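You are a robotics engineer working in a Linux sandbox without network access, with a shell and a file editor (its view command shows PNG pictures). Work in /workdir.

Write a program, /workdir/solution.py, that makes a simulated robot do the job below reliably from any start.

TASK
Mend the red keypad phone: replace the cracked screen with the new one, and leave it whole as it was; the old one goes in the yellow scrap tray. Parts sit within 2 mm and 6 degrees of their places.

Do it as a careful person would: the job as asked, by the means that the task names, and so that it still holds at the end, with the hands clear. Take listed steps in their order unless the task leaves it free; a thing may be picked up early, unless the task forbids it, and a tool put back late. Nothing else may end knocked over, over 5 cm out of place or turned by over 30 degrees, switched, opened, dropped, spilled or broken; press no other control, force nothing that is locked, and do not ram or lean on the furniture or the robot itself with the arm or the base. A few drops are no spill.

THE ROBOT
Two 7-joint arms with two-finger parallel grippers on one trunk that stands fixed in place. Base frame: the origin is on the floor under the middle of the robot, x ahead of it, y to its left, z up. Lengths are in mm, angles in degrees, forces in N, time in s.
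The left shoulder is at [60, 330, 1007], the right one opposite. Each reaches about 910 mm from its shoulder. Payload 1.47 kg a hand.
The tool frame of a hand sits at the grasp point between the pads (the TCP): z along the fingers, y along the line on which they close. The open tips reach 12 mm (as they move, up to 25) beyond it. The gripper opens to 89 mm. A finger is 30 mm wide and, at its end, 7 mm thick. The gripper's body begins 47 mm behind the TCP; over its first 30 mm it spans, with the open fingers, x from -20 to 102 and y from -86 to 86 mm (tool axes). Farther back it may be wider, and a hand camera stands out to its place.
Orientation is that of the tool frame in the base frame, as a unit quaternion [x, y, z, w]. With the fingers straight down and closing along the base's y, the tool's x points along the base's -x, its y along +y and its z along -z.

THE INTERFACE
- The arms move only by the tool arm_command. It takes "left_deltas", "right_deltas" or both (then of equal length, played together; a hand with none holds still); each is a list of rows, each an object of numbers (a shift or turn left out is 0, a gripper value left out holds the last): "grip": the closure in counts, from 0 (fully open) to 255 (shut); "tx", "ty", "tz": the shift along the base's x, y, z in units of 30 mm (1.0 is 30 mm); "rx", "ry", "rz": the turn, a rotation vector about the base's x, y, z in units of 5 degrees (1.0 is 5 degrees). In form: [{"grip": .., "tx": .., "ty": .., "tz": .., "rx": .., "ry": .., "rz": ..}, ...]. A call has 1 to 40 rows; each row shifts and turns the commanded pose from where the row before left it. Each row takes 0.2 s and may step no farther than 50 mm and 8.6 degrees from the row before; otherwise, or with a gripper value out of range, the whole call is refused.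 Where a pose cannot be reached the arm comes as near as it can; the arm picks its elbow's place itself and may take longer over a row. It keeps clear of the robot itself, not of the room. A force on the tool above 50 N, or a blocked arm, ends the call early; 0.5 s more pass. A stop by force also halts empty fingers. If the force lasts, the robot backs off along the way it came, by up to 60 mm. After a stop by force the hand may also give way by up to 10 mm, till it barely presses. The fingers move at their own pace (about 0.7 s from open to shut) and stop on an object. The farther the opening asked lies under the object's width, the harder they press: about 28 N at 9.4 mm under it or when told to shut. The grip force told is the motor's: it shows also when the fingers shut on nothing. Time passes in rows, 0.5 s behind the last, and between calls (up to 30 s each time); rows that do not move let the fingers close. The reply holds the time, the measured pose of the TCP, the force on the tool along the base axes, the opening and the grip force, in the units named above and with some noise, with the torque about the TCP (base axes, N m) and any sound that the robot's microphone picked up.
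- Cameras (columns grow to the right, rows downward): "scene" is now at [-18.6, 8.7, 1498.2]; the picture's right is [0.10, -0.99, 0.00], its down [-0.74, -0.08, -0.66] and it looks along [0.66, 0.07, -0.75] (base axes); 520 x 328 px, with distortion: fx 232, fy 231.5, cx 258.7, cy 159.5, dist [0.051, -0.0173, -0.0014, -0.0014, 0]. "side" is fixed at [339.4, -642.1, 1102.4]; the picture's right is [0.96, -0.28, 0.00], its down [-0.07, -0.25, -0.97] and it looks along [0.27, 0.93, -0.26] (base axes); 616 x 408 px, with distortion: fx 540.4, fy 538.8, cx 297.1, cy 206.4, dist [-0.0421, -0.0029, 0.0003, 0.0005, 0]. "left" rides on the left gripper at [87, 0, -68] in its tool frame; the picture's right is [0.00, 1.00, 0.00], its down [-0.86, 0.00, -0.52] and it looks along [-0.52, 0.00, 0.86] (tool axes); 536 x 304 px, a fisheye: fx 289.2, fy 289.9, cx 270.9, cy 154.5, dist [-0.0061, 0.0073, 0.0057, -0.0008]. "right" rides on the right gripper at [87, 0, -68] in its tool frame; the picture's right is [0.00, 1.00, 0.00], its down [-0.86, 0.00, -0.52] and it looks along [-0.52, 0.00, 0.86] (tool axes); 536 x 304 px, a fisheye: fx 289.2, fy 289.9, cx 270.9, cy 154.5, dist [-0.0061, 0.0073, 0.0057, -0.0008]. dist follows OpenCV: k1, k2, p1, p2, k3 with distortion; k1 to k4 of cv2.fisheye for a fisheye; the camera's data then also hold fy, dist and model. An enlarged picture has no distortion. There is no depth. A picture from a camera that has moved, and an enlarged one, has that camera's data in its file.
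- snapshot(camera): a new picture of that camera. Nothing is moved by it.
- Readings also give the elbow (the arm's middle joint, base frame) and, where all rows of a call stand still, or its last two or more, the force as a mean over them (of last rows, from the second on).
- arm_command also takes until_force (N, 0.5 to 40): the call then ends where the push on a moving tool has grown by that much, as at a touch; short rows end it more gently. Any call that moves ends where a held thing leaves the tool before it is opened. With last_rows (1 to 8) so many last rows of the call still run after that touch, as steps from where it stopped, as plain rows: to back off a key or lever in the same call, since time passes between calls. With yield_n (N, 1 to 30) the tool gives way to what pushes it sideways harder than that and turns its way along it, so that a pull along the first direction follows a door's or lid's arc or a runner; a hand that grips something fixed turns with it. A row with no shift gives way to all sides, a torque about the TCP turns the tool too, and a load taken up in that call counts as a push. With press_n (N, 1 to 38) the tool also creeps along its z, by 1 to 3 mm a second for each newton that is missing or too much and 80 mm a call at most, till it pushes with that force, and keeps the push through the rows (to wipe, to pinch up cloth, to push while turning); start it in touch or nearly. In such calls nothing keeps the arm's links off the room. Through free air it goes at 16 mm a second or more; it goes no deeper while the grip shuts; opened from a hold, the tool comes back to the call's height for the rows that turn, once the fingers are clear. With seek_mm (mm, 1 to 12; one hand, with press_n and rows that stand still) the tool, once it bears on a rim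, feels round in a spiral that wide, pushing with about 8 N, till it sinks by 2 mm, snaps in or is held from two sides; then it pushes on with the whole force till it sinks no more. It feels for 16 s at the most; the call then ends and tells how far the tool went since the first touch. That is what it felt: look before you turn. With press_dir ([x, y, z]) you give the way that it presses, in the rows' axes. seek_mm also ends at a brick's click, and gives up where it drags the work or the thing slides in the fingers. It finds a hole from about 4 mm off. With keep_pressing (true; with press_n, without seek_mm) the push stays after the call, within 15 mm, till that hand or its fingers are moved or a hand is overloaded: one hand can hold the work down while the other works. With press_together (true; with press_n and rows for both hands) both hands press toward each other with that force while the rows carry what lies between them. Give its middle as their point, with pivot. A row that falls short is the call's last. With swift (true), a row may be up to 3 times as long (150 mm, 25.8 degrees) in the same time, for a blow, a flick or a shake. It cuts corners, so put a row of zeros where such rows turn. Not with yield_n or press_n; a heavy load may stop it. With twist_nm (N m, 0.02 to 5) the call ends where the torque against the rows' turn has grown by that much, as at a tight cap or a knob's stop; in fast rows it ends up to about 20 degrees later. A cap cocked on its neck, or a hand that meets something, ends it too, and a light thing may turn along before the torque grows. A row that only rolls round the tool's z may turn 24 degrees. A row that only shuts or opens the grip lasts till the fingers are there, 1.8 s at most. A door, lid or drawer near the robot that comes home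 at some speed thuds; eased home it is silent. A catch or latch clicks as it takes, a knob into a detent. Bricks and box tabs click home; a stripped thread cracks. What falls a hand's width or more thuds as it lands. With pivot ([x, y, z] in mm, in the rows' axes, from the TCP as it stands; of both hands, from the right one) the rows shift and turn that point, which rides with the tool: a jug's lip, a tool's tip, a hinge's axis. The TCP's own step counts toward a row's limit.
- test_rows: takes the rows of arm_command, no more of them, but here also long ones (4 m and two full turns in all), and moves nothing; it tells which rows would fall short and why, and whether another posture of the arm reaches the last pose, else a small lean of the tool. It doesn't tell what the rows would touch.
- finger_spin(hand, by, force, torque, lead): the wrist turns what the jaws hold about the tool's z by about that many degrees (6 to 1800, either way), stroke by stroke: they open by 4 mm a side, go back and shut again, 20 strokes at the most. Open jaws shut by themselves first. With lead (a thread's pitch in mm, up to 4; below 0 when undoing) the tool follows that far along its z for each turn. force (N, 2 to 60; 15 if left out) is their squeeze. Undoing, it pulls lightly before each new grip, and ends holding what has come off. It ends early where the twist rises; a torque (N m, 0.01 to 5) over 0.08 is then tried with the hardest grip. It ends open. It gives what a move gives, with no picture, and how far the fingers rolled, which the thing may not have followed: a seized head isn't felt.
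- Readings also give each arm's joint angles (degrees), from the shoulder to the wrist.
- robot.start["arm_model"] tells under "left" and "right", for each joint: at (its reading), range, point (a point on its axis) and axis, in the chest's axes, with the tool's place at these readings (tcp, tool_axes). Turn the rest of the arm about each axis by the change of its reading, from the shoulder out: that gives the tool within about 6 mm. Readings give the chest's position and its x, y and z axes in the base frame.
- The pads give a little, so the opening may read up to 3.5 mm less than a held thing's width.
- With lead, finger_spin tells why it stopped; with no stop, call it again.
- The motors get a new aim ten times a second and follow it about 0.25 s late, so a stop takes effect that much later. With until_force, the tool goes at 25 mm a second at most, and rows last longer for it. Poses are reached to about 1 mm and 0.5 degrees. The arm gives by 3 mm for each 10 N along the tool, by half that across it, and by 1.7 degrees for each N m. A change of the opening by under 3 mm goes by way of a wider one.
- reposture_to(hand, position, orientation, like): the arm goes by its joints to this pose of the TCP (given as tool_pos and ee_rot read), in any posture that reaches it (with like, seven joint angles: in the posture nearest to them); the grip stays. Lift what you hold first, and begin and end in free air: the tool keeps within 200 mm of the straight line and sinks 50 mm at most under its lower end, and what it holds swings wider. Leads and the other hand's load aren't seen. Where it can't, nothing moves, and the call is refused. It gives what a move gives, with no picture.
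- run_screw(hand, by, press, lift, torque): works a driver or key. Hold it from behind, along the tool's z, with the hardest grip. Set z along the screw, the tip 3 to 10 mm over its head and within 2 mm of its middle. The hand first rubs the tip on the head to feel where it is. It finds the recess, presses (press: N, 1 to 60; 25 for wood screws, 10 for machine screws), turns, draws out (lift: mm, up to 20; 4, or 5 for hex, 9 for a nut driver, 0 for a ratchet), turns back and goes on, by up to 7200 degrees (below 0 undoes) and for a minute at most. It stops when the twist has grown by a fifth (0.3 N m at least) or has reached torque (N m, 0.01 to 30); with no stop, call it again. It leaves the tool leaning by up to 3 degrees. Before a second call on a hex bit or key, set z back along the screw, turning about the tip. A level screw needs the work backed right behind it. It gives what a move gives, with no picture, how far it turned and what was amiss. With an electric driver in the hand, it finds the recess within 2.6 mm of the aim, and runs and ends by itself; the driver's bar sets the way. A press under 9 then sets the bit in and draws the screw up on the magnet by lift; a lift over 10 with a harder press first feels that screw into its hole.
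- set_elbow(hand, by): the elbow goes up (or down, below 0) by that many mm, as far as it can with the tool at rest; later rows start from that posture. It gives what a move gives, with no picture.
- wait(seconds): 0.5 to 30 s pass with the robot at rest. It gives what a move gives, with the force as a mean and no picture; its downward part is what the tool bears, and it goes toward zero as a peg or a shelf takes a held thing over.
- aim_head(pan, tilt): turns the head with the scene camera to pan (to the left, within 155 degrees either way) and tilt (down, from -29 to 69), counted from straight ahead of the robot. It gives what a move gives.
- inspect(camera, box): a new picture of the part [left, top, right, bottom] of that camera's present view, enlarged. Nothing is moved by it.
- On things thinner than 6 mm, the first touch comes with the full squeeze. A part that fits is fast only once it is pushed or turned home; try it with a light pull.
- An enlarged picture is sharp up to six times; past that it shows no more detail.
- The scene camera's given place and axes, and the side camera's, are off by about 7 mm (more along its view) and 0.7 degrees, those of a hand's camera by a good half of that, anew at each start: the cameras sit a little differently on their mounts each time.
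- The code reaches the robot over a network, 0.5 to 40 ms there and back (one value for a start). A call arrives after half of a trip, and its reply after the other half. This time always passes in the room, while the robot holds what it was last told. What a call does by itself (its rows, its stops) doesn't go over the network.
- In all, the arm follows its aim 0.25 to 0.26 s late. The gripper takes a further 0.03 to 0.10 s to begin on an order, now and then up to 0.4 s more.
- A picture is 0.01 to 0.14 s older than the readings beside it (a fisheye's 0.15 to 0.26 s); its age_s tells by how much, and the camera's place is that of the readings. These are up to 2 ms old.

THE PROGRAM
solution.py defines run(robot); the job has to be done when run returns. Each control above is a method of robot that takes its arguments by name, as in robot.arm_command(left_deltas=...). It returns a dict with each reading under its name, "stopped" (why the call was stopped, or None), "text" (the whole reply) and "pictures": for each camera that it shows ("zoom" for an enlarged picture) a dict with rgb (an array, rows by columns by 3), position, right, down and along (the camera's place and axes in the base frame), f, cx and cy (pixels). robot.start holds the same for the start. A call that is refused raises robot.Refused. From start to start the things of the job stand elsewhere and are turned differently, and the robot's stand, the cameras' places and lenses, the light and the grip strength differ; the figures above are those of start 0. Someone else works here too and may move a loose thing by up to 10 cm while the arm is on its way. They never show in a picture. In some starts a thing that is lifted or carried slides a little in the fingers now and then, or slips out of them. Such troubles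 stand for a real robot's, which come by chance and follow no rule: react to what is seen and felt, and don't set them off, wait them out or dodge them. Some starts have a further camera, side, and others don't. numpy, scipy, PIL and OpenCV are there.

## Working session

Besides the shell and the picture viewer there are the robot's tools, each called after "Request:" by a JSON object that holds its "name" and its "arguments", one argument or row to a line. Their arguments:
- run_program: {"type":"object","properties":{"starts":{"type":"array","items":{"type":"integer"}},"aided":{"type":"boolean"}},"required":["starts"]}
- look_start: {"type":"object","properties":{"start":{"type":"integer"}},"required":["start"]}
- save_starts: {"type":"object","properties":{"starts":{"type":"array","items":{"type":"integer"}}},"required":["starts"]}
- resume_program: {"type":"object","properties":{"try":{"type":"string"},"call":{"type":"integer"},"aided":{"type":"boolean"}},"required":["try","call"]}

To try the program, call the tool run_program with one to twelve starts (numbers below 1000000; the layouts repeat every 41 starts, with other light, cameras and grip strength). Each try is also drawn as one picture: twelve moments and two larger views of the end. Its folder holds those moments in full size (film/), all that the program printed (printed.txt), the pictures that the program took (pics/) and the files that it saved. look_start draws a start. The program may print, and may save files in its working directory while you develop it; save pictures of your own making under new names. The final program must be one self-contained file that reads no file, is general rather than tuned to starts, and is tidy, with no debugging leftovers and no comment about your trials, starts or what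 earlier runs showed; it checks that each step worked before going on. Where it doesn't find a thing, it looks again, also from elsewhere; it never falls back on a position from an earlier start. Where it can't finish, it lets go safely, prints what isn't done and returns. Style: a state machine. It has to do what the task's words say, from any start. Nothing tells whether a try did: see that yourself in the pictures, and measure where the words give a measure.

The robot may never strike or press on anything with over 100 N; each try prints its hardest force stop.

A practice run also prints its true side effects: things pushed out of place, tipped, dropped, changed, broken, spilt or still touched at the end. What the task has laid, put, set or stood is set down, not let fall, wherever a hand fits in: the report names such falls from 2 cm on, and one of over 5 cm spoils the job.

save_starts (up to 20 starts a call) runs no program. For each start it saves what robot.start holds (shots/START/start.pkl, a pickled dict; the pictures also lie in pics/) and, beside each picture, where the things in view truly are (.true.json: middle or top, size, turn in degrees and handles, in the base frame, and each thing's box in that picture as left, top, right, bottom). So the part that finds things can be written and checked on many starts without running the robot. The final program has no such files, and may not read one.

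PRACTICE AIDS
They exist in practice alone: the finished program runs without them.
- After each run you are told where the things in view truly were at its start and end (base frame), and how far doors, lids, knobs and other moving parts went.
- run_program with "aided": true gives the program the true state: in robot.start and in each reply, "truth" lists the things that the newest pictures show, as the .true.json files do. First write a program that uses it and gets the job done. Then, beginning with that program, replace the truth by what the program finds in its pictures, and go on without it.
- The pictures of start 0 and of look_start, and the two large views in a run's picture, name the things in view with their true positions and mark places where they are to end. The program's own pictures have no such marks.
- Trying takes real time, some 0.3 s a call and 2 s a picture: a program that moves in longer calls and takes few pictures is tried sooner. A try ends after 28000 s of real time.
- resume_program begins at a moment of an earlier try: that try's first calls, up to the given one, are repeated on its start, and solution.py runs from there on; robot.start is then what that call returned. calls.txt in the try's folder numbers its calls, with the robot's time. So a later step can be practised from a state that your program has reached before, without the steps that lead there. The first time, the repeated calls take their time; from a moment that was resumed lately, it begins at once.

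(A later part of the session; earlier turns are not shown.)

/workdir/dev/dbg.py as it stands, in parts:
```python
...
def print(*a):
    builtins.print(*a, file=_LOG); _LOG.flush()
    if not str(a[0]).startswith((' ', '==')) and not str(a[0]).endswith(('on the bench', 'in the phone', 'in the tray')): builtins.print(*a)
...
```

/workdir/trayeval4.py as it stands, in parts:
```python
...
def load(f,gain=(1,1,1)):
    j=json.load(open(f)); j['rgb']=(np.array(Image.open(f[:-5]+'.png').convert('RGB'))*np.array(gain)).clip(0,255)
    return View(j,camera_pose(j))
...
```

Request:
{"name": "run_program", "arguments": {
  "starts": [2054,3082,4100,5157,6158,14142,27182,31415,160217,299792,662607,808017]
}}

```text
start 2054: the program ran to its end; ended at 720 s after 618 calls; force stops 0; side effects: none; picture: runs/034_start2054/film.png
truly, at the start (base frame, mm): new screen middle [578.0, -51.0, 749.0], turned -91.0 degrees; red front shell middle [700.0, 160.0, 760.0], turned -90.0 degrees; red battery cover middle [700.0, 160.0, 768.0], turned -90.0 degrees; yellow scrap tray top [719.0, 31.0, 744.0], turned -54.0 degrees; kitchen scale tare button middle [514.0, -305.0, 797.0], slid to -0.0 (shut 0.0, open 2.0); kitchen scale middle [600.0, -250.0, 787.0], turned -90.0 degrees; yellow scrap tray middle [719.0, 31.0, 752.0], turned -54.0 degrees; top left drawer middle [575.0, -316.0, 649.0], slid to 0.0 (shut 0.0, open 280.0)
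truly, at the end (base frame, mm): new screen middle [723.0, 160.0, 759.0], turned -90.0 degrees; red front shell middle [700.0, 160.0, 760.0], turned -90.0 degrees; red battery cover middle [700.0, 160.0, 768.0], turned -90.0 degrees; cracked screen middle [720.0, 32.0, 746.0], turned -90.0 degrees; yellow scrap tray top [719.0, 31.0, 744.0], turned -54.0 degrees; phone leaflet middle [920.0, 252.0, 873.0], turned -93.0 degrees; yellow scrap tray middle [719.0, 31.0, 752.0], turned -54.0 degrees; kitchen scale tare button middle [514.0, -305.0, 797.0], slid to -0.0 (shut 0.0, open 2.0); kitchen scale middle [600.0, -250.0, 787.0], turned -90.0 degrees; second left small parts cabinet drawer middle [804.0, -230.0, 953.0], slid to 0.0 (shut 0.0, open 125.0); third left small parts cabinet drawer middle [804.0, -230.0, 880.0], slid to 0.0 (shut 0.0, open 125.0)
truly, parts that move: kitchen scale tare button slides from 0 (shut) to 2 (open) mm: -0 at the start, -0 to -0 on the way, -0 at the end; top left drawer slides from 0 (shut) to 280 (open) mm: 0 at the start, 0 to 0 on the way, 0 at the end; lower left drawer slides from 0 (shut) to 280 (open) mm: 0 at the start, 0 to 0 on the way, 0 at the end; second left small parts cabinet drawer slides from 0 (shut) to 125 (open) mm: 0 at the start, 0 to 0 on the way, 0 at the end; third left small parts cabinet drawer slides from 0 (shut) to 125 (open) mm: 0 at the start, 0 to 0 on the way, 0 at the end
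phone found at [700.  159.9 740.7]
cover: on the bench
battery: on the bench
inner frame: on the bench
board: on the bench
cracked screen: in the tray
new screen: in the phone
board: slipped out of the fingers
board: in the phone
inner frame: in the phone
battery: in the phone
cover: in the phone
cracked screen: in the tray
the phone is mended

start 3082: the program ran to its end; ended at 631 s after 567 calls; force stops 0; side effects: none; picture: runs/034_start3082/film.png
truly, at the start (base frame, mm): new screen middle [535.0, -19.0, 748.0], turned -91.0 degrees; red front shell middle [700.0, 160.0, 760.0], turned -90.0 degrees; red battery cover middle [700.0, 160.0, 768.0], turned -90.0 degrees; yellow scrap tray top [720.0, -5.0, 744.0], turned -90.0 degrees; kitchen scale tare button middle [514.0, -305.0, 797.0], slid to -0.0 (shut 0.0, open 2.0); kitchen scale middle [600.0, -250.0, 787.0], turned -90.0 degrees; phone leaflet middle [899.0, 263.0, 873.0], turned -91.0 degrees
truly, at the end (base frame, mm): new screen middle [722.0, 160.0, 759.0], turned -90.0 degrees; red front shell middle [700.0, 160.0, 760.0], turned -90.0 degrees; red battery cover middle [700.0, 160.0, 768.0], turned -90.0 degrees; cracked screen middle [718.0, -1.0, 746.0], turned -90.0 degrees; yellow scrap tray top [720.0, -5.0, 744.0], turned -90.0 degrees; phone leaflet middle [899.0, 263.0, 873.0], turned -91.0 degrees; kitchen scale tare button middle [514.0, -305.0, 797.0], slid to -0.0 (shut 0.0, open 2.0); yellow scrap tray middle [720.0, -5.0, 752.0], turned -90.0 degrees; kitchen scale middle [600.0, -250.0, 787.0], turned -90.0 degrees; third left small parts cabinet drawer middle [804.0, -230.0, 880.0], slid to 0.0 (shut 0.0, open 125.0)
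truly, parts that move: kitchen scale tare button slides from 0 (shut) to 2 (open) mm: -0 at the start, -0 to -0 on the way, -0 at the end; top left drawer slides from 0 (shut) to 280 (open) mm: 0 at the start, 0 to 0 on the way, 0 at the end; lower left drawer slides from 0 (shut) to 280 (open) mm: 0 at the start, 0 to 0 on the way, 0 at the end; third left small parts cabinet drawer slides from 0 (shut) to 125 (open) mm: 0 at the start, 0 to 0 on the way, 0 at the end
phone found at [700.3 160.1 740.4]
cover: on the bench
battery: on the bench
inner frame: on the bench
board: on the bench
cracked screen: in the tray
new screen: in the phone
board: in the phone
inner frame: did not go home
inner frame: in the phone
battery: in the phone
cover: in the phone
cracked screen: in the tray
the phone is mended

start 4100: the program ran to its end; ended at 628 s after 576 calls; force stops 0; side effects: none; picture: runs/034_start4100/film.png
truly, at the start (base frame, mm): new screen middle [560.0, -54.0, 749.0], turned -73.0 degrees; red front shell middle [700.0, 160.0, 760.0], turned -90.0 degrees; red battery cover middle [700.0, 160.0, 768.0], turned -90.0 degrees; yellow scrap tray top [681.0, 33.0, 744.0], turned 88.0 degrees; kitchen scale tare button middle [514.0, -305.0, 797.0], slid to -0.0 (shut 0.0, open 2.0); kitchen scale middle [600.0, -250.0, 787.0], turned -90.0 degrees; second left small parts cabinet drawer middle [804.0, -230.0, 953.0], slid to 0.0 (shut 0.0, open 125.0); third left small parts cabinet drawer middle [804.0, -230.0, 880.0], slid to 0.0 (shut 0.0, open 125.0); yellow scrap tray middle [681.0, 33.0, 752.0], turned 88.0 degrees
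truly, at the end (base frame, mm): new screen middle [722.0, 160.0, 759.0], turned -90.0 degrees; red front shell middle [700.0, 160.0, 760.0], turned -90.0 degrees; red battery cover middle [700.0, 160.0, 768.0], turned -90.0 degrees; cracked screen middle [663.0, 40.0, 746.0], turned -40.0 degrees; yellow scrap tray top [679.0, 32.0, 744.0], turned 88.0 degrees; kitchen scale tare button middle [514.0, -305.0, 797.0], slid to -0.0 (shut 0.0, open 2.0); yellow scrap tray middle [679.0, 32.0, 752.0], turned 88.0 degrees; phone leaflet middle [985.0, 157.0, 873.0], turned -80.0 degrees; kitchen scale middle [600.0, -250.0, 787.0], turned -90.0 degrees; second left small parts cabinet drawer middle [804.0, -230.0, 953.0], slid to 0.0 (shut 0.0, open 125.0); third left small parts cabinet drawer middle [804.0, -230.0, 880.0], slid to 0.0 (shut 0.0, open 125.0)
truly, parts that move: kitchen scale tare button slides from 0 (shut) to 2 (open) mm: -0 at the start, -0 to -0 on the way, -0 at the end; second left small parts cabinet drawer slides from 0 (shut) to 125 (open) mm: 0 at the start, 0 to 0 on the way, 0 at the end; third left small parts cabinet drawer slides from 0 (shut) to 125 (open) mm: 0 at the start, 0 to 0 on the way, 0 at the end; bottom left small parts cabinet drawer slides from 0 (shut) to 125 (open) mm: 0 at the start, 0 to 0 on the way, 0 at the end; top left drawer slides from 0 (shut) to 280 (open) mm: 0 at the start, 0 to 0 on the way, 0 at the end; lower left drawer slides from 0 (shut) to 280 (open) mm: 0 at the start, 0 to 0 on the way, 0 at the end
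phone found at [700.  160.  739.8]
cover: on the bench
battery: on the bench
inner frame: on the bench
board: on the bench
cracked screen: not seen where it was
cracked screen: the fingers found no hold
cracked screen: in the tray
new screen: in the phone
board: in the phone
inner frame: not seen where it was
inner frame: in the phone
battery: in the phone
cover: in the phone
cracked screen: in the tray
the phone is mended

start 5157: the program ran to its end; ended at 561 s after 510 calls; force stops 0; side effects: none; picture: runs/034_start5157/film.png
truly, at the start (base frame, mm): new screen middle [544.0, 99.0, 742.0], turned -67.0 degrees; red front shell middle [700.0, 160.0, 760.0], turned -90.0 degrees; red battery cover middle [700.0, 160.0, 768.0], turned -90.0 degrees; yellow scrap tray top [723.0, 41.0, 744.0], turned 97.0 degrees; kitchen scale middle [600.0, -250.0, 787.0], turned -90.0 degrees; kitchen scale tare button middle [514.0, -305.0, 797.0], slid to -0.0 (shut 0.0, open 2.0); yellow scrap tray middle [723.0, 41.0, 752.0], turned 97.0 degrees; second left small parts cabinet drawer middle [804.0, -230.0, 953.0], slid to 0.0 (shut 0.0, open 125.0); top left small parts cabinet drawer middle [804.0, -230.0, 1026.0], slid to 0.0 (shut 0.0, open 125.0); third left small parts cabinet drawer middle [804.0, -230.0, 880.0], slid to 0.0 (shut 0.0, open 125.0); bottom left small parts cabinet drawer middle [804.0, -230.0, 807.0], slid to 0.0 (shut 0.0, open 125.0); red spare cover middle [570.0, -250.0, 624.0], turned -3.0 degrees; top left drawer middle [575.0, -316.0, 649.0], slid to 0.0 (shut 0.0, open 280.0)
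truly, at the end (base frame, mm): new screen middle [722.0, 160.0, 759.0], turned -90.0 degrees; red front shell middle [700.0, 160.0, 760.0], turned -90.0 degrees; red battery cover middle [700.0, 160.0, 768.0], turned -90.0 degrees; cracked screen middle [723.0, 43.0, 746.0], turned -90.0 degrees; yellow scrap tray top [723.0, 41.0, 744.0], turned 97.0 degrees; phone leaflet middle [926.0, 196.0, 873.0], turned -92.0 degrees; yellow scrap tray middle [723.0, 41.0, 752.0], turned 97.0 degrees; kitchen scale tare button middle [514.0, -305.0, 797.0], slid to -0.0 (shut 0.0, open 2.0); kitchen scale middle [600.0, -250.0, 787.0], turned -90.0 degrees; top left small parts cabinet drawer middle [804.0, -230.0, 1026.0], slid to 0.0 (shut 0.0, open 125.0); second left small parts cabinet drawer middle [804.0, -230.0, 953.0], slid to 0.0 (shut 0.0, open 125.0); top second small parts cabinet drawer middle [901.0, -230.0, 1026.0], slid to 0.0 (shut 0.0, open 125.0); third left small parts cabinet drawer middle [804.0, -230.0, 880.0], slid to 0.0 (shut 0.0, open 125.0); second second small parts cabinet drawer middle [901.0, -230.0, 953.0], slid to 0.0 (shut 0.0, open 125.0)
truly, parts that move: kitchen scale tare button slides from 0 (shut) to 2 (open) mm: -0 at the start, -0 to -0 on the way, -0 at the end; second left small parts cabinet drawer slides from 0 (shut) to 125 (open) mm: 0 at the start, 0 to 0 on the way, 0 at the end; top left small parts cabinet drawer slides from 0 (shut) to 125 (open) mm: 0 at the start, 0 to 0 on the way, 0 at the end; third left small parts cabinet drawer slides from 0 (shut) to 125 (open) mm: 0 at the start, 0 to 0 on the way, 0 at the end; bottom left small parts cabinet drawer slides from 0 (shut) to 125 (open) mm: 0 at the start, 0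 to 0 on the way, 0 at the end; top left drawer slides from 0 (shut) to 280 (open) mm: 0 at the start, 0 to 0 on the way, 0 at the end; top second small parts cabinet drawer slides from 0 (shut) to 125 (open) mm: 0 at the start, 0 to 0 on the way, 0 at the end; second second small parts cabinet drawer slides from 0 (shut) to 125 (open) mm: 0 at the start, 0 to 0 on the way, 0 at the end
phone found at [699.8 159.8 739.5]
cover: on the bench
battery: on the bench
inner frame: on the bench
board: on the bench
cracked screen: in the tray
new screen: in the phone
board: in the phone
inner frame: in the phone
battery: in the phone
cover: in the phone
cracked screen: in the tray
the phone is mended

start 6158: the program ran to its end; ended at 567 s after 508 calls; force stops 0; side effects: none; picture: runs/034_start6158/film.png
truly, at the start (base frame, mm): new screen middle [520.0, 178.0, 742.0], turned -118.0 degrees; red front shell middle [700.0, 210.0, 760.0], turned -90.0 degrees; red battery cover middle [700.0, 210.0, 768.0], turned -90.0 degrees; yellow scrap tray top [720.0, 45.0, 744.0], turned -90.0 degrees; kitchen scale tare button middle [514.0, -255.0, 797.0], slid to -0.0 (shut 0.0, open 2.0); kitchen scale middle [600.0, -200.0, 787.0], turned -90.0 degrees; yellow scrap tray middle [720.0, 45.0, 752.0], turned -90.0 degrees; bottom left small parts cabinet drawer middle [804.0, -180.0, 807.0], slid to 0.0 (shut 0.0, open 125.0); top left drawer middle [575.0, -266.0, 649.0], slid to 0.0 (shut 0.0, open 280.0)
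truly, at the end (base frame, mm): new screen middle [722.0, 209.0, 759.0], turned -90.0 degrees; red front shell middle [700.0, 210.0, 760.0], turned -90.0 degrees; red battery cover middle [700.0, 210.0, 768.0], turned -90.0 degrees; cracked screen middle [719.0, 46.0, 746.0], turned -90.0 degrees; yellow scrap tray top [720.0, 45.0, 744.0], turned -90.0 degrees; phone leaflet middle [898.0, 174.0, 873.0], turned -87.0 degrees; kitchen scale tare button middle [514.0, -255.0, 797.0], slid to -0.0 (shut 0.0, open 2.0); yellow scrap tray middle [720.0, 45.0, 752.0], turned -90.0 degrees; kitchen scale middle [600.0, -200.0, 787.0], turned -90.0 degrees; second left small parts cabinet drawer middle [804.0, -180.0, 953.0], slid to 0.0 (shut 0.0, open 125.0); third left small parts cabinet drawer middle [804.0, -180.0, 880.0], slid to 0.0 (shut 0.0, open 125.0); second second small parts cabinet drawer middle [901.0, -180.0, 953.0], slid to 0.0 (shut 0.0, open 125.0)
truly, parts that move: kitchen scale tare button slides from 0 (shut) to 2 (open) mm: -0 at the start, -0 to -0 on the way, -0 at the end; bottom left small parts cabinet drawer slides from 0 (shut) to 125 (open) mm: 0 at the start, 0 to 0 on the way, 0 at the end; top left drawer slides from 0 (shut) to 280 (open) mm: 0 at the start, 0 to 0 on the way, 0 at the end; lower left drawer slides from 0 (shut) to 280 (open) mm: 0 at the start, 0 to 0 on the way, 0 at the end; second left small parts cabinet drawer slides from 0 (shut) to 125 (open) mm: 0 at the start, 0 to 0 on the way, 0 at the end; third left small parts cabinet drawer slides from 0 (shut) to 125 (open) mm: 0 at the start, 0 to 0 on the way, 0 at the end; second second small parts cabinet drawer slides from 0 (shut) to 125 (open) mm: 0 at the start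, 0 to 0 on the way, 0 at the end
phone found at [700.1 209.8 740.1]
cover: on the bench
battery: on the bench
inner frame: on the bench
board: on the bench
cracked screen: in the tray
new screen: in the phone
board: in the phone
inner frame: in the phone
battery: in the phone
cover: in the phone
cracked screen: in the tray
the phone is mended

start 14142: the program ran to its end; ended at 814 s after 749 calls; force stops 0; side effects: none; picture: runs/034_start14142/film.png
truly, at the start (base frame, mm): new screen middle [532.0, 54.0, 744.0], turned -64.0 degrees; red front shell middle [700.0, 210.0, 760.0], turned -90.0 degrees; red battery cover middle [700.0, 210.0, 768.0], turned -90.0 degrees; yellow scrap tray top [669.0, 63.0, 744.0], turned 17.0 degrees; kitchen scale middle [600.0, -200.0, 787.0], turned -90.0 degrees; kitchen scale tare button middle [514.0, -255.0, 797.0], slid to -0.0 (shut 0.0, open 2.0); yellow scrap tray middle [669.0, 63.0, 752.0], turned 17.0 degrees; third left small parts cabinet drawer middle [804.0, -180.0, 880.0], slid to 0.0 (shut 0.0, open 125.0); bottom left small parts cabinet drawer middle [804.0, -180.0, 807.0], slid to 0.0 (shut 0.0, open 125.0); top left drawer middle [575.0, -266.0, 649.0], slid to 0.0 (shut 0.0, open 280.0)
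truly, at the end (base frame, mm): new screen middle [722.0, 210.0, 759.0], turned -90.0 degrees; red front shell middle [700.0, 210.0, 760.0], turned -90.0 degrees; red battery cover middle [700.0, 210.0, 768.0], turned -90.0 degrees; cracked screen middle [668.0, 63.0, 746.0], turned -90.0 degrees; yellow scrap tray top [669.0, 63.0, 744.0], turned 17.0 degrees; phone leaflet middle [923.0, 200.0, 873.0], turned -90.0 degrees; yellow scrap tray middle [669.0, 63.0, 752.0], turned 17.0 degrees; kitchen scale tare button middle [514.0, -255.0, 797.0], slid to -0.0 (shut 0.0, open 2.0); kitchen scale middle [600.0, -200.0, 787.0], turned -90.0 degrees; second left small parts cabinet drawer middle [804.0, -180.0, 953.0], slid to 0.0 (shut 0.0, open 125.0); third left small parts cabinet drawer middle [804.0, -180.0, 880.0], slid to 0.0 (shut 0.0, open 125.0); second second small parts cabinet drawer middle [901.0, -180.0, 953.0], slid to 0.0 (shut 0.0, open 125.0)
truly, parts that move: kitchen scale tare button slides from 0 (shut) to 2 (open) mm: -0 at the start, -0 to -0 on the way, -0 at the end; third left small parts cabinet drawer slides from 0 (shut) to 125 (open) mm: 0 at the start, 0 to 0 on the way, 0 at the end; bottom left small parts cabinet drawer slides from 0 (shut) to 125 (open) mm: 0 at the start, 0 to 0 on the way, 0 at the end; top left drawer slides from 0 (shut) to 280 (open) mm: 0 at the start, 0 to 0 on the way, 0 at the end; lower left drawer slides from 0 (shut) to 280 (open) mm: 0 at the start, 0 to 0 on the way, 0 at the end; second left small parts cabinet drawer slides from 0 (shut) to 125 (open) mm: 0 at the start, 0 to 0 on the way, 0 at the end; second second small parts cabinet drawer slides from 0 (shut) to 125 (open) mm: 0 at the start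, 0 to 0 on the way, 0 at the end
phone found at [700.  210.1 740.3]
cover: on the bench
battery: on the bench
inner frame: on the bench
board: on the bench
cracked screen: in the tray
new screen: no room for the fingers
new screen: no room for the fingers
new screen: dragging it into the open
new screen: not seen where it was
new screen: no room for the fingers
new screen: dragging it into the open
new screen: in the phone
board: in the phone
inner frame: did not go home
inner frame: in the phone
battery: slipped out of the fingers
battery: in the phone
cover: not seen where it was
cover: in the phone
cracked screen: in the tray
the phone is mended

start 27182: the program ran to its end; ended at 725 s after 638 calls; force stops 0; side effects: none; picture: runs/034_start27182/film.png
truly, at the start (base frame, mm): new screen middle [419.0, 90.0, 742.0], turned -119.0 degrees; red front shell middle [550.0, 160.0, 760.0], turned -90.0 degrees; red battery cover middle [550.0, 160.0, 768.0], turned -90.0 degrees; yellow scrap tray top [570.0, -5.0, 744.0], turned -90.0 degrees; kitchen scale middle [450.0, -250.0, 787.0], turned -90.0 degrees; kitchen scale tare button middle [364.0, -305.0, 797.0], slid to -0.0 (shut 0.0, open 2.0); yellow scrap tray middle [570.0, -5.0, 752.0], turned -90.0 degrees; phone leaflet middle [748.0, 154.0, 873.0], turned -91.0 degrees; top left drawer middle [425.0, -316.0, 649.0], slid to 0.0 (shut 0.0, open 280.0)
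truly, at the end (base frame, mm): new screen middle [573.0, 159.0, 759.0], turned -90.0 degrees; red front shell middle [550.0, 160.0, 760.0], turned -90.0 degrees; red battery cover middle [550.0, 160.0, 768.0], turned -90.0 degrees; cracked screen middle [571.0, -2.0, 746.0], turned -90.0 degrees; yellow scrap tray top [570.0, -5.0, 744.0], turned -90.0 degrees; phone leaflet middle [748.0, 154.0, 873.0], turned -91.0 degrees; top left small parts cabinet drawer middle [655.0, -230.0, 1026.0], slid to 0.0 (shut 0.0, open 125.0); kitchen scale tare button middle [364.0, -305.0, 797.0], slid to -0.0 (shut 0.0, open 2.0); second left small parts cabinet drawer middle [655.0, -230.0, 953.0], slid to 0.0 (shut 0.0, open 125.0); kitchen scale middle [450.0, -250.0, 787.0], turned -90.0 degrees; yellow scrap tray middle [570.0, -5.0, 752.0], turned -90.0 degrees; third left small parts cabinet drawer middle [655.0, -230.0, 880.0], slid to 0.0 (shut 0.0, open 125.0); second second small parts cabinet drawer middle [752.0, -230.0, 953.0], slid to 0.0 (shut 0.0, open 125.0); bottom left small parts cabinet drawer middle [655.0, -230.0, 807.0], slid to 0.0 (shut 0.0, open 125.0); third second small parts cabinet drawer middle [752.0, -230.0, 880.0], slid to 0.0 (shut 0.0, open 125.0)
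truly, parts that move: kitchen scale tare button slides from 0 (shut) to 2 (open) mm: -0 at the start, -0 to -0 on the way, -0 at the end; top left drawer slides from 0 (shut) to 280 (open) mm: 0 at the start, 0 to 0 on the way, 0 at the end; lower left drawer slides from 0 (shut) to 280 (open) mm: 0 at the start, 0 to 0 on the way, 0 at the end; top left small parts cabinet drawer slides from 0 (shut) to 125 (open) mm: 0 at the start, 0 to 0 on the way, 0 at the end; second left small parts cabinet drawer slides from 0 (shut) to 125 (open) mm: 0 at the start, 0 to 0 on the way, 0 at the end; third left small parts cabinet drawer slides from 0 (shut) to 125 (open) mm: 0 at the start, 0 to 0 on the way, 0 at the end; second second small parts cabinet drawer slides from 0 (shut) to 125 (open) mm: 0 at the start, 0 to 0 on the way, 0 at the end; bottom left small parts cabinet drawer slides from 0 (shut) to 125 (open) mm: 0 at the start, 0 to 0 on the way, 0 at the end
phone found at [550.  159.8 740. ]
cover: on the bench
battery: on the bench
inner frame: slipped out of the fingers
inner frame: on the bench
board: on the bench
cracked screen: in the tray
new screen: in the phone
board: in the phone
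inner frame: slipped out of the fingers
inner frame: in the phone
battery: in the phone
cover: in the phone
cracked screen: in the tray
the phone is mended

start 31415: the program ran to its end; ended at 574 s after 523 calls; force stops 0; side effects: none; picture: runs/034_start31415/film.png
truly, at the start (base frame, mm): new screen middle [433.0, 146.0, 742.0], turned -87.0 degrees; red front shell middle [600.0, 160.0, 760.0], turned -90.0 degrees; red battery cover middle [600.0, 160.0, 768.0], turned -90.0 degrees; yellow scrap tray top [620.0, -5.0, 744.0], turned -90.0 degrees; second left small parts cabinet drawer middle [705.0, -230.0, 953.0], slid to 0.0 (shut 0.0, open 125.0); third left small parts cabinet drawer middle [705.0, -230.0, 880.0], slid to 0.0 (shut 0.0, open 125.0); kitchen scale middle [500.0, -250.0, 787.0], turned -90.0 degrees; yellow scrap tray middle [620.0, -5.0, 752.0], turned -90.0 degrees; bottom left small parts cabinet drawer middle [705.0, -230.0, 807.0], slid to 0.0 (shut 0.0, open 125.0); kitchen scale tare button middle [414.0, -305.0, 797.0], slid to -0.0 (shut 0.0, open 2.0); top left drawer middle [475.0, -316.0, 649.0], slid to 0.0 (shut 0.0, open 280.0)
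truly, at the end (base frame, mm): new screen middle [623.0, 161.0, 759.0], turned -90.0 degrees; red front shell middle [600.0, 160.0, 760.0], turned -90.0 degrees; red battery cover middle [600.0, 160.0, 768.0], turned -90.0 degrees; cracked screen middle [621.0, -2.0, 746.0], turned -90.0 degrees; yellow scrap tray top [619.0, -4.0, 744.0], turned -90.0 degrees; kitchen scale tare button middle [414.0, -305.0, 797.0], slid to -0.0 (shut 0.0, open 2.0); phone leaflet middle [862.0, 206.0, 873.0], turned -89.0 degrees; yellow scrap tray middle [619.0, -4.0, 752.0], turned -90.0 degrees; kitchen scale middle [500.0, -250.0, 787.0], turned -90.0 degrees; second left small parts cabinet drawer middle [705.0, -230.0, 953.0], slid to 0.0 (shut 0.0, open 125.0); third left small parts cabinet drawer middle [705.0, -230.0, 880.0], slid to 0.0 (shut 0.0, open 125.0)
truly, parts that move: second left small parts cabinet drawer slides from 0 (shut) to 125 (open) mm: 0 at the start, 0 to 0 on the way, 0 at the end; third left small parts cabinet drawer slides from 0 (shut) to 125 (open) mm: 0 at the start, 0 to 0 on the way, 0 at the end; bottom left small parts cabinet drawer slides from 0 (shut) to 125 (open) mm: 0 at the start, 0 to 0 on the way, 0 at the end; kitchen scale tare button slides from 0 (shut) to 2 (open) mm: -0 at the start, -0 to -0 on the way, -0 at the end; top left drawer slides from 0 (shut) to 280 (open) mm: 0 at the start, 0 to 0 on the way, 0 at the end; lower left drawer slides from 0 (shut) to 280 (open) mm: 0 at the start, 0 to 0 on the way, 0 at the end
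phone found at [600.2 160.5 739.6]
cover: on the bench
battery: on the bench
inner frame: on the bench
board: on the bench
cracked screen: in the tray
new screen: in the phone
board: in the phone
inner frame: in the phone
battery: in the phone
cover: in the phone
cracked screen: in the tray
the phone is mended

start 160217: the program ran to its end; ended at 540 s after 488 calls; force stops 0; side effects: none; picture: runs/034_start160217/film.png
truly, at the start (base frame, mm): new screen middle [575.0, -16.0, 742.0], turned -91.0 degrees; red front shell middle [650.0, 210.0, 760.0], turned -90.0 degrees; red battery cover middle [650.0, 210.0, 768.0], turned -90.0 degrees; yellow scrap tray top [658.0, 98.0, 744.0], turned -179.0 degrees; kitchen scale middle [550.0, -200.0, 787.0], turned -90.0 degrees; kitchen scale tare button middle [464.0, -255.0, 797.0], slid to -0.0 (shut 0.0, open 2.0); third left small parts cabinet drawer middle [754.0, -180.0, 880.0], slid to 0.0 (shut 0.0, open 125.0); bottom left small parts cabinet drawer middle [754.0, -180.0, 807.0], slid to 0.0 (shut 0.0, open 125.0); yellow scrap tray middle [658.0, 98.0, 752.0], turned -179.0 degrees; top left drawer middle [525.0, -266.0, 649.0], slid to 0.0 (shut 0.0, open 280.0)
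truly, at the end (base frame, mm): new screen middle [673.0, 209.0, 759.0], turned -90.0 degrees; red front shell middle [650.0, 210.0, 760.0], turned -90.0 degrees; red battery cover middle [650.0, 210.0, 768.0], turned -90.0 degrees; cracked screen middle [658.0, 100.0, 746.0], turned -90.0 degrees; yellow scrap tray top [658.0, 98.0, 744.0], turned -179.0 degrees; kitchen scale tare button middle [464.0, -255.0, 797.0], slid to -0.0 (shut 0.0, open 2.0); yellow scrap tray middle [658.0, 98.0, 752.0], turned -179.0 degrees; phone leaflet middle [922.0, 211.0, 873.0], turned -79.0 degrees; kitchen scale middle [550.0, -200.0, 787.0], turned -90.0 degrees; second left small parts cabinet drawer middle [754.0, -180.0, 953.0], slid to 0.0 (shut 0.0, open 125.0); third left small parts cabinet drawer middle [754.0, -180.0, 880.0], slid to 0.0 (shut 0.0, open 125.0); second second small parts cabinet drawer middle [851.0, -180.0, 953.0], slid to 0.0 (shut 0.0, open 125.0)
truly, parts that move: kitchen scale tare button slides from 0 (shut) to 2 (open) mm: -0 at the start, -0 to -0 on the way, -0 at the end; third left small parts cabinet drawer slides from 0 (shut) to 125 (open) mm: 0 at the start, 0 to 0 on the way, 0 at the end; bottom left small parts cabinet drawer slides from 0 (shut) to 125 (open) mm: 0 at the start, 0 to 0 on the way, 0 at the end; top left drawer slides from 0 (shut) to 280 (open) mm: 0 at the start, 0 to 0 on the way, 0 at the end; lower left drawer slides from 0 (shut) to 280 (open) mm: 0 at the start, 0 to 0 on the way, 0 at the end; second left small parts cabinet drawer slides from 0 (shut) to 125 (open) mm: 0 at the start, 0 to 0 on the way, 0 at the end; second second small parts cabinet drawer slides from 0 (shut) to 125 (open) mm: 0 at the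 start, 0 to 0 on the way, 0 at the end
phone found at [650.1 209.9 739.7]
cover: on the bench
battery: on the bench
inner frame: on the bench
board: slipped out of the fingers
board: on the bench
cracked screen: in the tray
new screen: in the phone
board: in the phone
inner frame: in the phone
battery: in the phone
cover: in the phone
cracked screen: in the tray
the phone is mended

start 299792: the program ran to its end; ended at 546 s after 499 calls; force stops 0; side effects: none; picture: runs/034_start299792/film.png
truly, at the start (base frame, mm): new screen middle [560.0, -54.0, 749.0], turned -73.0 degrees; red front shell middle [700.0, 160.0, 760.0], turned -90.0 degrees; red battery cover middle [700.0, 160.0, 768.0], turned -90.0 degrees; yellow scrap tray top [681.0, 33.0, 744.0], turned 88.0 degrees; kitchen scale tare button middle [514.0, -305.0, 797.0], slid to -0.0 (shut 0.0, open 2.0); kitchen scale middle [600.0, -250.0, 787.0], turned -90.0 degrees; top left small parts cabinet drawer middle [804.0, -230.0, 1026.0], slid to 0.0 (shut 0.0, open 125.0); yellow scrap tray middle [681.0, 33.0, 752.0], turned 88.0 degrees; second left small parts cabinet drawer middle [804.0, -230.0, 953.0], slid to 0.0 (shut 0.0, open 125.0); third left small parts cabinet drawer middle [804.0, -230.0, 880.0], slid to 0.0 (shut 0.0, open 125.0)
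truly, at the end (base frame, mm): new screen middle [723.0, 159.0, 759.0], turned -90.0 degrees; red front shell middle [700.0, 160.0, 760.0], turned -90.0 degrees; red battery cover middle [700.0, 160.0, 768.0], turned -90.0 degrees; cracked screen middle [682.0, 37.0, 746.0], turned -90.0 degrees; yellow scrap tray top [681.0, 33.0, 744.0], turned 88.0 degrees; yellow scrap tray middle [681.0, 33.0, 752.0], turned 88.0 degrees; kitchen scale tare button middle [514.0, -305.0, 797.0], slid to -0.0 (shut 0.0, open 2.0); phone leaflet middle [985.0, 157.0, 873.0], turned -80.0 degrees; kitchen scale middle [600.0, -250.0, 787.0], turned -90.0 degrees; top left small parts cabinet drawer middle [804.0, -230.0, 1026.0], slid to 0.0 (shut 0.0, open 125.0); second left small parts cabinet drawer middle [804.0, -230.0, 953.0], slid to 0.0 (shut 0.0, open 125.0); top second small parts cabinet drawer middle [901.0, -230.0, 1026.0], slid to 0.0 (shut 0.0, open 125.0); third left small parts cabinet drawer middle [804.0, -230.0, 880.0], slid to 0.0 (shut 0.0, open 125.0); second second small parts cabinet drawer middle [901.0, -230.0, 953.0], slid to 0.0 (shut 0.0, open 125.0)
truly, parts that move: kitchen scale tare button slides from 0 (shut) to 2 (open) mm: -0 at the start, -0 to -0 on the way, -0 at the end; top left small parts cabinet drawer slides from 0 (shut) to 125 (open) mm: 0 at the start, 0 to 0 on the way, 0 at the end; second left small parts cabinet drawer slides from 0 (shut) to 125 (open) mm: 0 at the start, 0 to 0 on the way, 0 at the end; third left small parts cabinet drawer slides from 0 (shut) to 125 (open) mm: 0 at the start, 0 to 0 on the way, 0 at the end; bottom left small parts cabinet drawer slides from 0 (shut) to 125 (open) mm: 0 at the start, 0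 to 0 on the way, 0 at the end; third second small parts cabinet drawer slides from 0 (shut) to 125 (open) mm: 0 at the start, 0 to 0 on the way, 0 at the end; second second small parts cabinet drawer slides from 0 (shut) to 125 (open) mm: 0 at the start, 0 to 0 on the way, 0 at the end; bottom second small parts cabinet drawer slides from 0 (shut) to 125 (open) mm: 0 at the start, 0 to 0 on the way, 0 at the end
phone found at [700.  160.  739.7]
cover: on the bench
battery: on the bench
inner frame: on the bench
board: on the bench
cracked screen: in the tray
new screen: in the phone
board: in the phone
inner frame: in the phone
battery: in the phone
cover: in the phone
cracked screen: in the tray
the phone is mended

start 662607: the program ran to its end; ended at 609 s after 537 calls; force stops 0; side effects: none; picture: runs/034_start662607/film.png
truly, at the start (base frame, mm): new screen middle [612.0, 94.0, 742.0], turned -100.0 degrees; red front shell middle [700.0, 210.0, 760.0], turned -90.0 degrees; red battery cover middle [700.0, 210.0, 768.0], turned -90.0 degrees; yellow scrap tray top [720.0, 45.0, 744.0], turned -90.0 degrees; kitchen scale middle [600.0, -200.0, 787.0], turned -90.0 degrees; kitchen scale tare button middle [514.0, -255.0, 797.0], slid to -0.0 (shut 0.0, open 2.0); yellow scrap tray middle [720.0, 45.0, 752.0], turned -90.0 degrees; second left small parts cabinet drawer middle [804.0, -180.0, 953.0], slid to 0.0 (shut 0.0, open 125.0); top left small parts cabinet drawer middle [804.0, -180.0, 1026.0], slid to 0.0 (shut 0.0, open 125.0); third left small parts cabinet drawer middle [804.0, -180.0, 880.0], slid to 0.0 (shut 0.0, open 125.0); red spare cover middle [570.0, -200.0, 624.0], turned -3.0 degrees; bottom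 left small parts cabinet drawer middle [804.0, -180.0, 807.0], slid to 0.0 (shut 0.0, open 125.0); top left drawer middle [575.0, -266.0, 649.0], slid to 0.0 (shut 0.0, open 280.0)
truly, at the end (base frame, mm): new screen middle [722.0, 209.0, 759.0], turned -90.0 degrees; red front shell middle [700.0, 210.0, 760.0], turned -90.0 degrees; red battery cover middle [700.0, 210.0, 768.0], turned -90.0 degrees; cracked screen middle [719.0, 47.0, 746.0], turned -90.0 degrees; yellow scrap tray top [720.0, 45.0, 744.0], turned -90.0 degrees; kitchen scale tare button middle [514.0, -255.0, 797.0], slid to -0.0 (shut 0.0, open 2.0); yellow scrap tray middle [720.0, 45.0, 752.0], turned -90.0 degrees; phone leaflet middle [977.0, 199.0, 873.0], turned -105.0 degrees; top left small parts cabinet drawer middle [804.0, -180.0, 1026.0], slid to 0.0 (shut 0.0, open 125.0); kitchen scale middle [600.0, -200.0, 787.0], turned -90.0 degrees; second left small parts cabinet drawer middle [804.0, -180.0, 953.0], slid to 0.0 (shut 0.0, open 125.0); third left small parts cabinet drawer middle [804.0, -180.0, 880.0], slid to 0.0 (shut 0.0, open 125.0); top second small parts cabinet drawer middle [901.0, -180.0, 1026.0], slid to 0.0 (shut 0.0, open 125.0); second second small parts cabinet drawer middle [901.0, -180.0, 953.0], slid to 0.0 (shut 0.0, open 125.0)
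truly, parts that move: kitchen scale tare button slides from 0 (shut) to 2 (open) mm: -0 at the start, -0 to -0 on the way, -0 at the end; second left small parts cabinet drawer slides from 0 (shut) to 125 (open) mm: 0 at the start, 0 to 0 on the way, 0 at the end; top left small parts cabinet drawer slides from 0 (shut) to 125 (open) mm: 0 at the start, 0 to 0 on the way, 0 at the end; third left small parts cabinet drawer slides from 0 (shut) to 125 (open) mm: 0 at the start, 0 to 0 on the way, 0 at the end; bottom left small parts cabinet drawer slides from 0 (shut) to 125 (open) mm: 0 at the start, 0 to 0 on the way, 0 at the end; top left drawer slides from 0 (shut) to 280 (open) mm: 0 at the start, 0 to 0 on the way, 0 at the end; top second small parts cabinet drawer slides from 0 (shut) to 125 (open) mm: 0 at the start, 0 to 0 on the way, 0 at the end; second second small parts cabinet drawer slides from 0 (shut) to 125 (open) mm: 0 at the start, 0 to 0 on the way, 0 at the end
phone found at [700.1 209.7 740.5]
cover: on the bench
battery: on the bench
inner frame: on the bench
board: on the bench
cracked screen: in the tray
new screen: in the phone
board: in the phone
inner frame: not seen where it was
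inner frame: in the phone
battery: in the phone
cover: in the phone
cracked screen: in the tray
the phone is mended

start 808017: the program ran to its end; ended at 600 s after 521 calls; force stops 0; side effects: none; picture: runs/034_start808017/film.png
truly, at the start (base frame, mm): new screen middle [575.0, -16.0, 742.0], turned -91.0 degrees; red front shell middle [650.0, 210.0, 760.0], turned -90.0 degrees; red battery cover middle [650.0, 210.0, 768.0], turned -90.0 degrees; yellow scrap tray top [658.0, 98.0, 744.0], turned -179.0 degrees; kitchen scale middle [550.0, -200.0, 787.0], turned -90.0 degrees; kitchen scale tare button middle [464.0, -255.0, 797.0], slid to -0.0 (shut 0.0, open 2.0); second left small parts cabinet drawer middle [754.0, -180.0, 953.0], slid to 0.0 (shut 0.0, open 125.0); top left small parts cabinet drawer middle [754.0, -180.0, 1026.0], slid to 0.0 (shut 0.0, open 125.0); third left small parts cabinet drawer middle [754.0, -180.0, 880.0], slid to 0.0 (shut 0.0, open 125.0); yellow scrap tray middle [658.0, 98.0, 752.0], turned -179.0 degrees; bottom left small parts cabinet drawer middle [754.0, -180.0, 807.0], slid to 0.0 (shut 0.0, open 125.0); top left drawer middle [525.0, -266.0, 649.0], slid to 0.0 (shut 0.0, open 280.0); second second small parts cabinet drawer middle [851.0, -180.0, 953.0], slid to 0.0 (shut 0.0, open 125.0); top second small parts cabinet drawer middle [851.0, -180.0, 1026.0], slid to 0.0 (shut 0.0, open 125.0); third second small parts cabinet drawer middle [851.0, -180.0, 880.0], slid to 0.0 (shut 0.0, open 125.0); bottom second small parts cabinet drawer middle [851.0, -180.0, 807.0], slid to 0.0 (shut 0.0, open 125.0)
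truly, at the end (base frame, mm): new screen middle [673.0, 209.0, 759.0], turned -90.0 degrees; red front shell middle [650.0, 210.0, 760.0], turned -90.0 degrees; red battery cover middle [650.0, 210.0, 768.0], turned -90.0 degrees; cracked screen middle [659.0, 99.0, 746.0], turned -90.0 degrees; yellow scrap tray top [658.0, 98.0, 744.0], turned -179.0 degrees; kitchen scale tare button middle [464.0, -255.0, 797.0], slid to -0.0 (shut 0.0, open 2.0); yellow scrap tray middle [658.0, 98.0, 752.0], turned -179.0 degrees; phone leaflet middle [922.0, 211.0, 873.0], turned -79.0 degrees; kitchen scale middle [550.0, -200.0, 787.0], turned -90.0 degrees; top left small parts cabinet drawer middle [754.0, -180.0, 1026.0], slid to 0.0 (shut 0.0, open 125.0); second left small parts cabinet drawer middle [754.0, -180.0, 953.0], slid to 0.0 (shut 0.0, open 125.0); top second small parts cabinet drawer middle [851.0, -180.0, 1026.0], slid to 0.0 (shut 0.0, open 125.0); third left small parts cabinet drawer middle [754.0, -180.0, 880.0], slid to 0.0 (shut 0.0, open 125.0); second second small parts cabinet drawer middle [851.0, -180.0, 953.0], slid to 0.0 (shut 0.0, open 125.0)
truly, parts that move: kitchen scale tare button slides from 0 (shut) to 2 (open) mm: -0 at the start, -0 to -0 on the way, -0 at the end; second left small parts cabinet drawer slides from 0 (shut) to 125 (open) mm: 0 at the start, 0 to 0 on the way, 0 at the end; top left small parts cabinet drawer slides from 0 (shut) to 125 (open) mm: 0 at the start, 0 to 0 on the way, 0 at the end; third left small parts cabinet drawer slides from 0 (shut) to 125 (open) mm: 0 at the start, 0 to 0 on the way, 0 at the end; bottom left small parts cabinet drawer slides from 0 (shut) to 125 (open) mm: 0 at the start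, 0 to 0 on the way, 0 at the end; top left drawer slides from 0 (shut) to 280 (open) mm: 0 at the start, 0 to 0 on the way, 0 at the end; second second small parts cabinet drawer slides from 0 (shut) to 125 (open) mm: 0 at the start, 0 to 0 on the way, 0 at the end; top second small parts cabinet drawer slides from 0 (shut) to 125 (open) mm: 0 at the start, 0 to 0 on the way, 0 at the end
phone found at [650.1 210.1 739.7]
cover: on the bench
battery: on the bench
inner frame: on the bench
board: on the bench
cracked screen: in the tray
new screen: in the phone
board: not seen where it was
board: in the phone
inner frame: in the phone
battery: in the phone
cover: in the phone
cracked screen: in the tray
the phone is mended
```

```bash
cd /workdir && python3 endpics.py 034_start2054 034_start3082 034_start4100 034_start5157 034_start6158 034_start14142 && cp m.png m1.png && python3 endpics.py 034_start27182 034_start31415 034_start160217 034_start299792 034_start662607 034_start808017 && cp m.png m2.png && python3 - <<'E'
import glob,json,numpy as np
from PIL import Image
for d,lo,hi in (('runs/034_start4100',235,400),('runs/034_start14142',290,520)):
  print(d)
  for f in sorted(glob.glob(d+'/pics/*_zoom.json'),key=lambda f:int(f.split('/')[-1].split('_')[0])):
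    n=int(f.split('/')[-1].split('_')[0])
    if not lo<=n<=hi: continue
    j=json.load(open(f)); p=np.array(j['position']); im=Image.open(f[:-5]+'.png')
    ray=np.array(j['along'])+np.array(j['right'])*(im.width/2-j['cx'])/j['f']+np.array(j['down'])*(im.height/2-j['cy'])/j['f']
    hit=p+ray*(755-p[2])/ray[2]
    print(n,np.round(hit[:2]).astype(int),int(p[2]),end=' | ')
  print()
E
```

```text
runs/034_start4100
236 [725 166] 938 | 239 [627 170] 1205 | 246 [724 160] 900 | 252 [728 168] 937 | 255 [727 159] 938 | 259 [629 172] 1206 | 265 [722 164] 879 | 277 [721 164] 851 | 284 [729 158] 937 | 287 [727 167] 937 | 291 [628 171] 1204 | 297 [725 162] 847 | 308 [726 165] 817 | 312 [727 196] 835 | 319 [648  65] 847 | 321 [681  35] 847 | 332 [675  44] 929 | 335 [673  42] 924 | 338 [629 172] 1206 | 341 [629 172] 1206 | 345 [565 -53] 923 | 348 [564 -48] 926 | 354 [562 -59] 867 | 365 [563 -60] 837 | 369 [559 -22] 873 | 372 [727 172] 890 | 383 [726 161] 871 | 391 [729 158] 938 | 394 [727 167] 937 | 397 [695 262] 919 | 400 [702 263] 920 | 
runs/034_start14142
292 [545  54] 913 | 295 [545  60] 914 | 302 [536  41] 888 | 314 [537  41] 862 | 321 [547  54] 913 | 324 [546  59] 913 | 330 [546  59] 867 | 338 [549  60] 841 | 343 [547  54] 912 | 346 [545  60] 911 | 365 [549   5] 909 | 368 [542  49] 913 | 371 [548  49] 913 | 378 [539  32] 890 | 382 [550  44] 916 | 385 [548  49] 912 | 391 [549  48] 869 | 403 [551  49] 844 | 408 [549  43] 914 | 411 [548  49] 913 | 430 [551   7] 910 | 433 [542  49] 914 | 436 [547  46] 914 | 443 [542  21] 837 | 454 [546  15] 806 | 458 [524  60] 840 | 461 [581 218] 836 | 472 [595 198] 912 | 475 [594 200] 912 | 481 [581 186] 886 | 492 [581 184] 856 | 497 [581 201] 889 | 500 [721 211] 892 | 511 [722 202] 873 | 517 [735 206] 928 | 520 [732 210] 928 | 
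```

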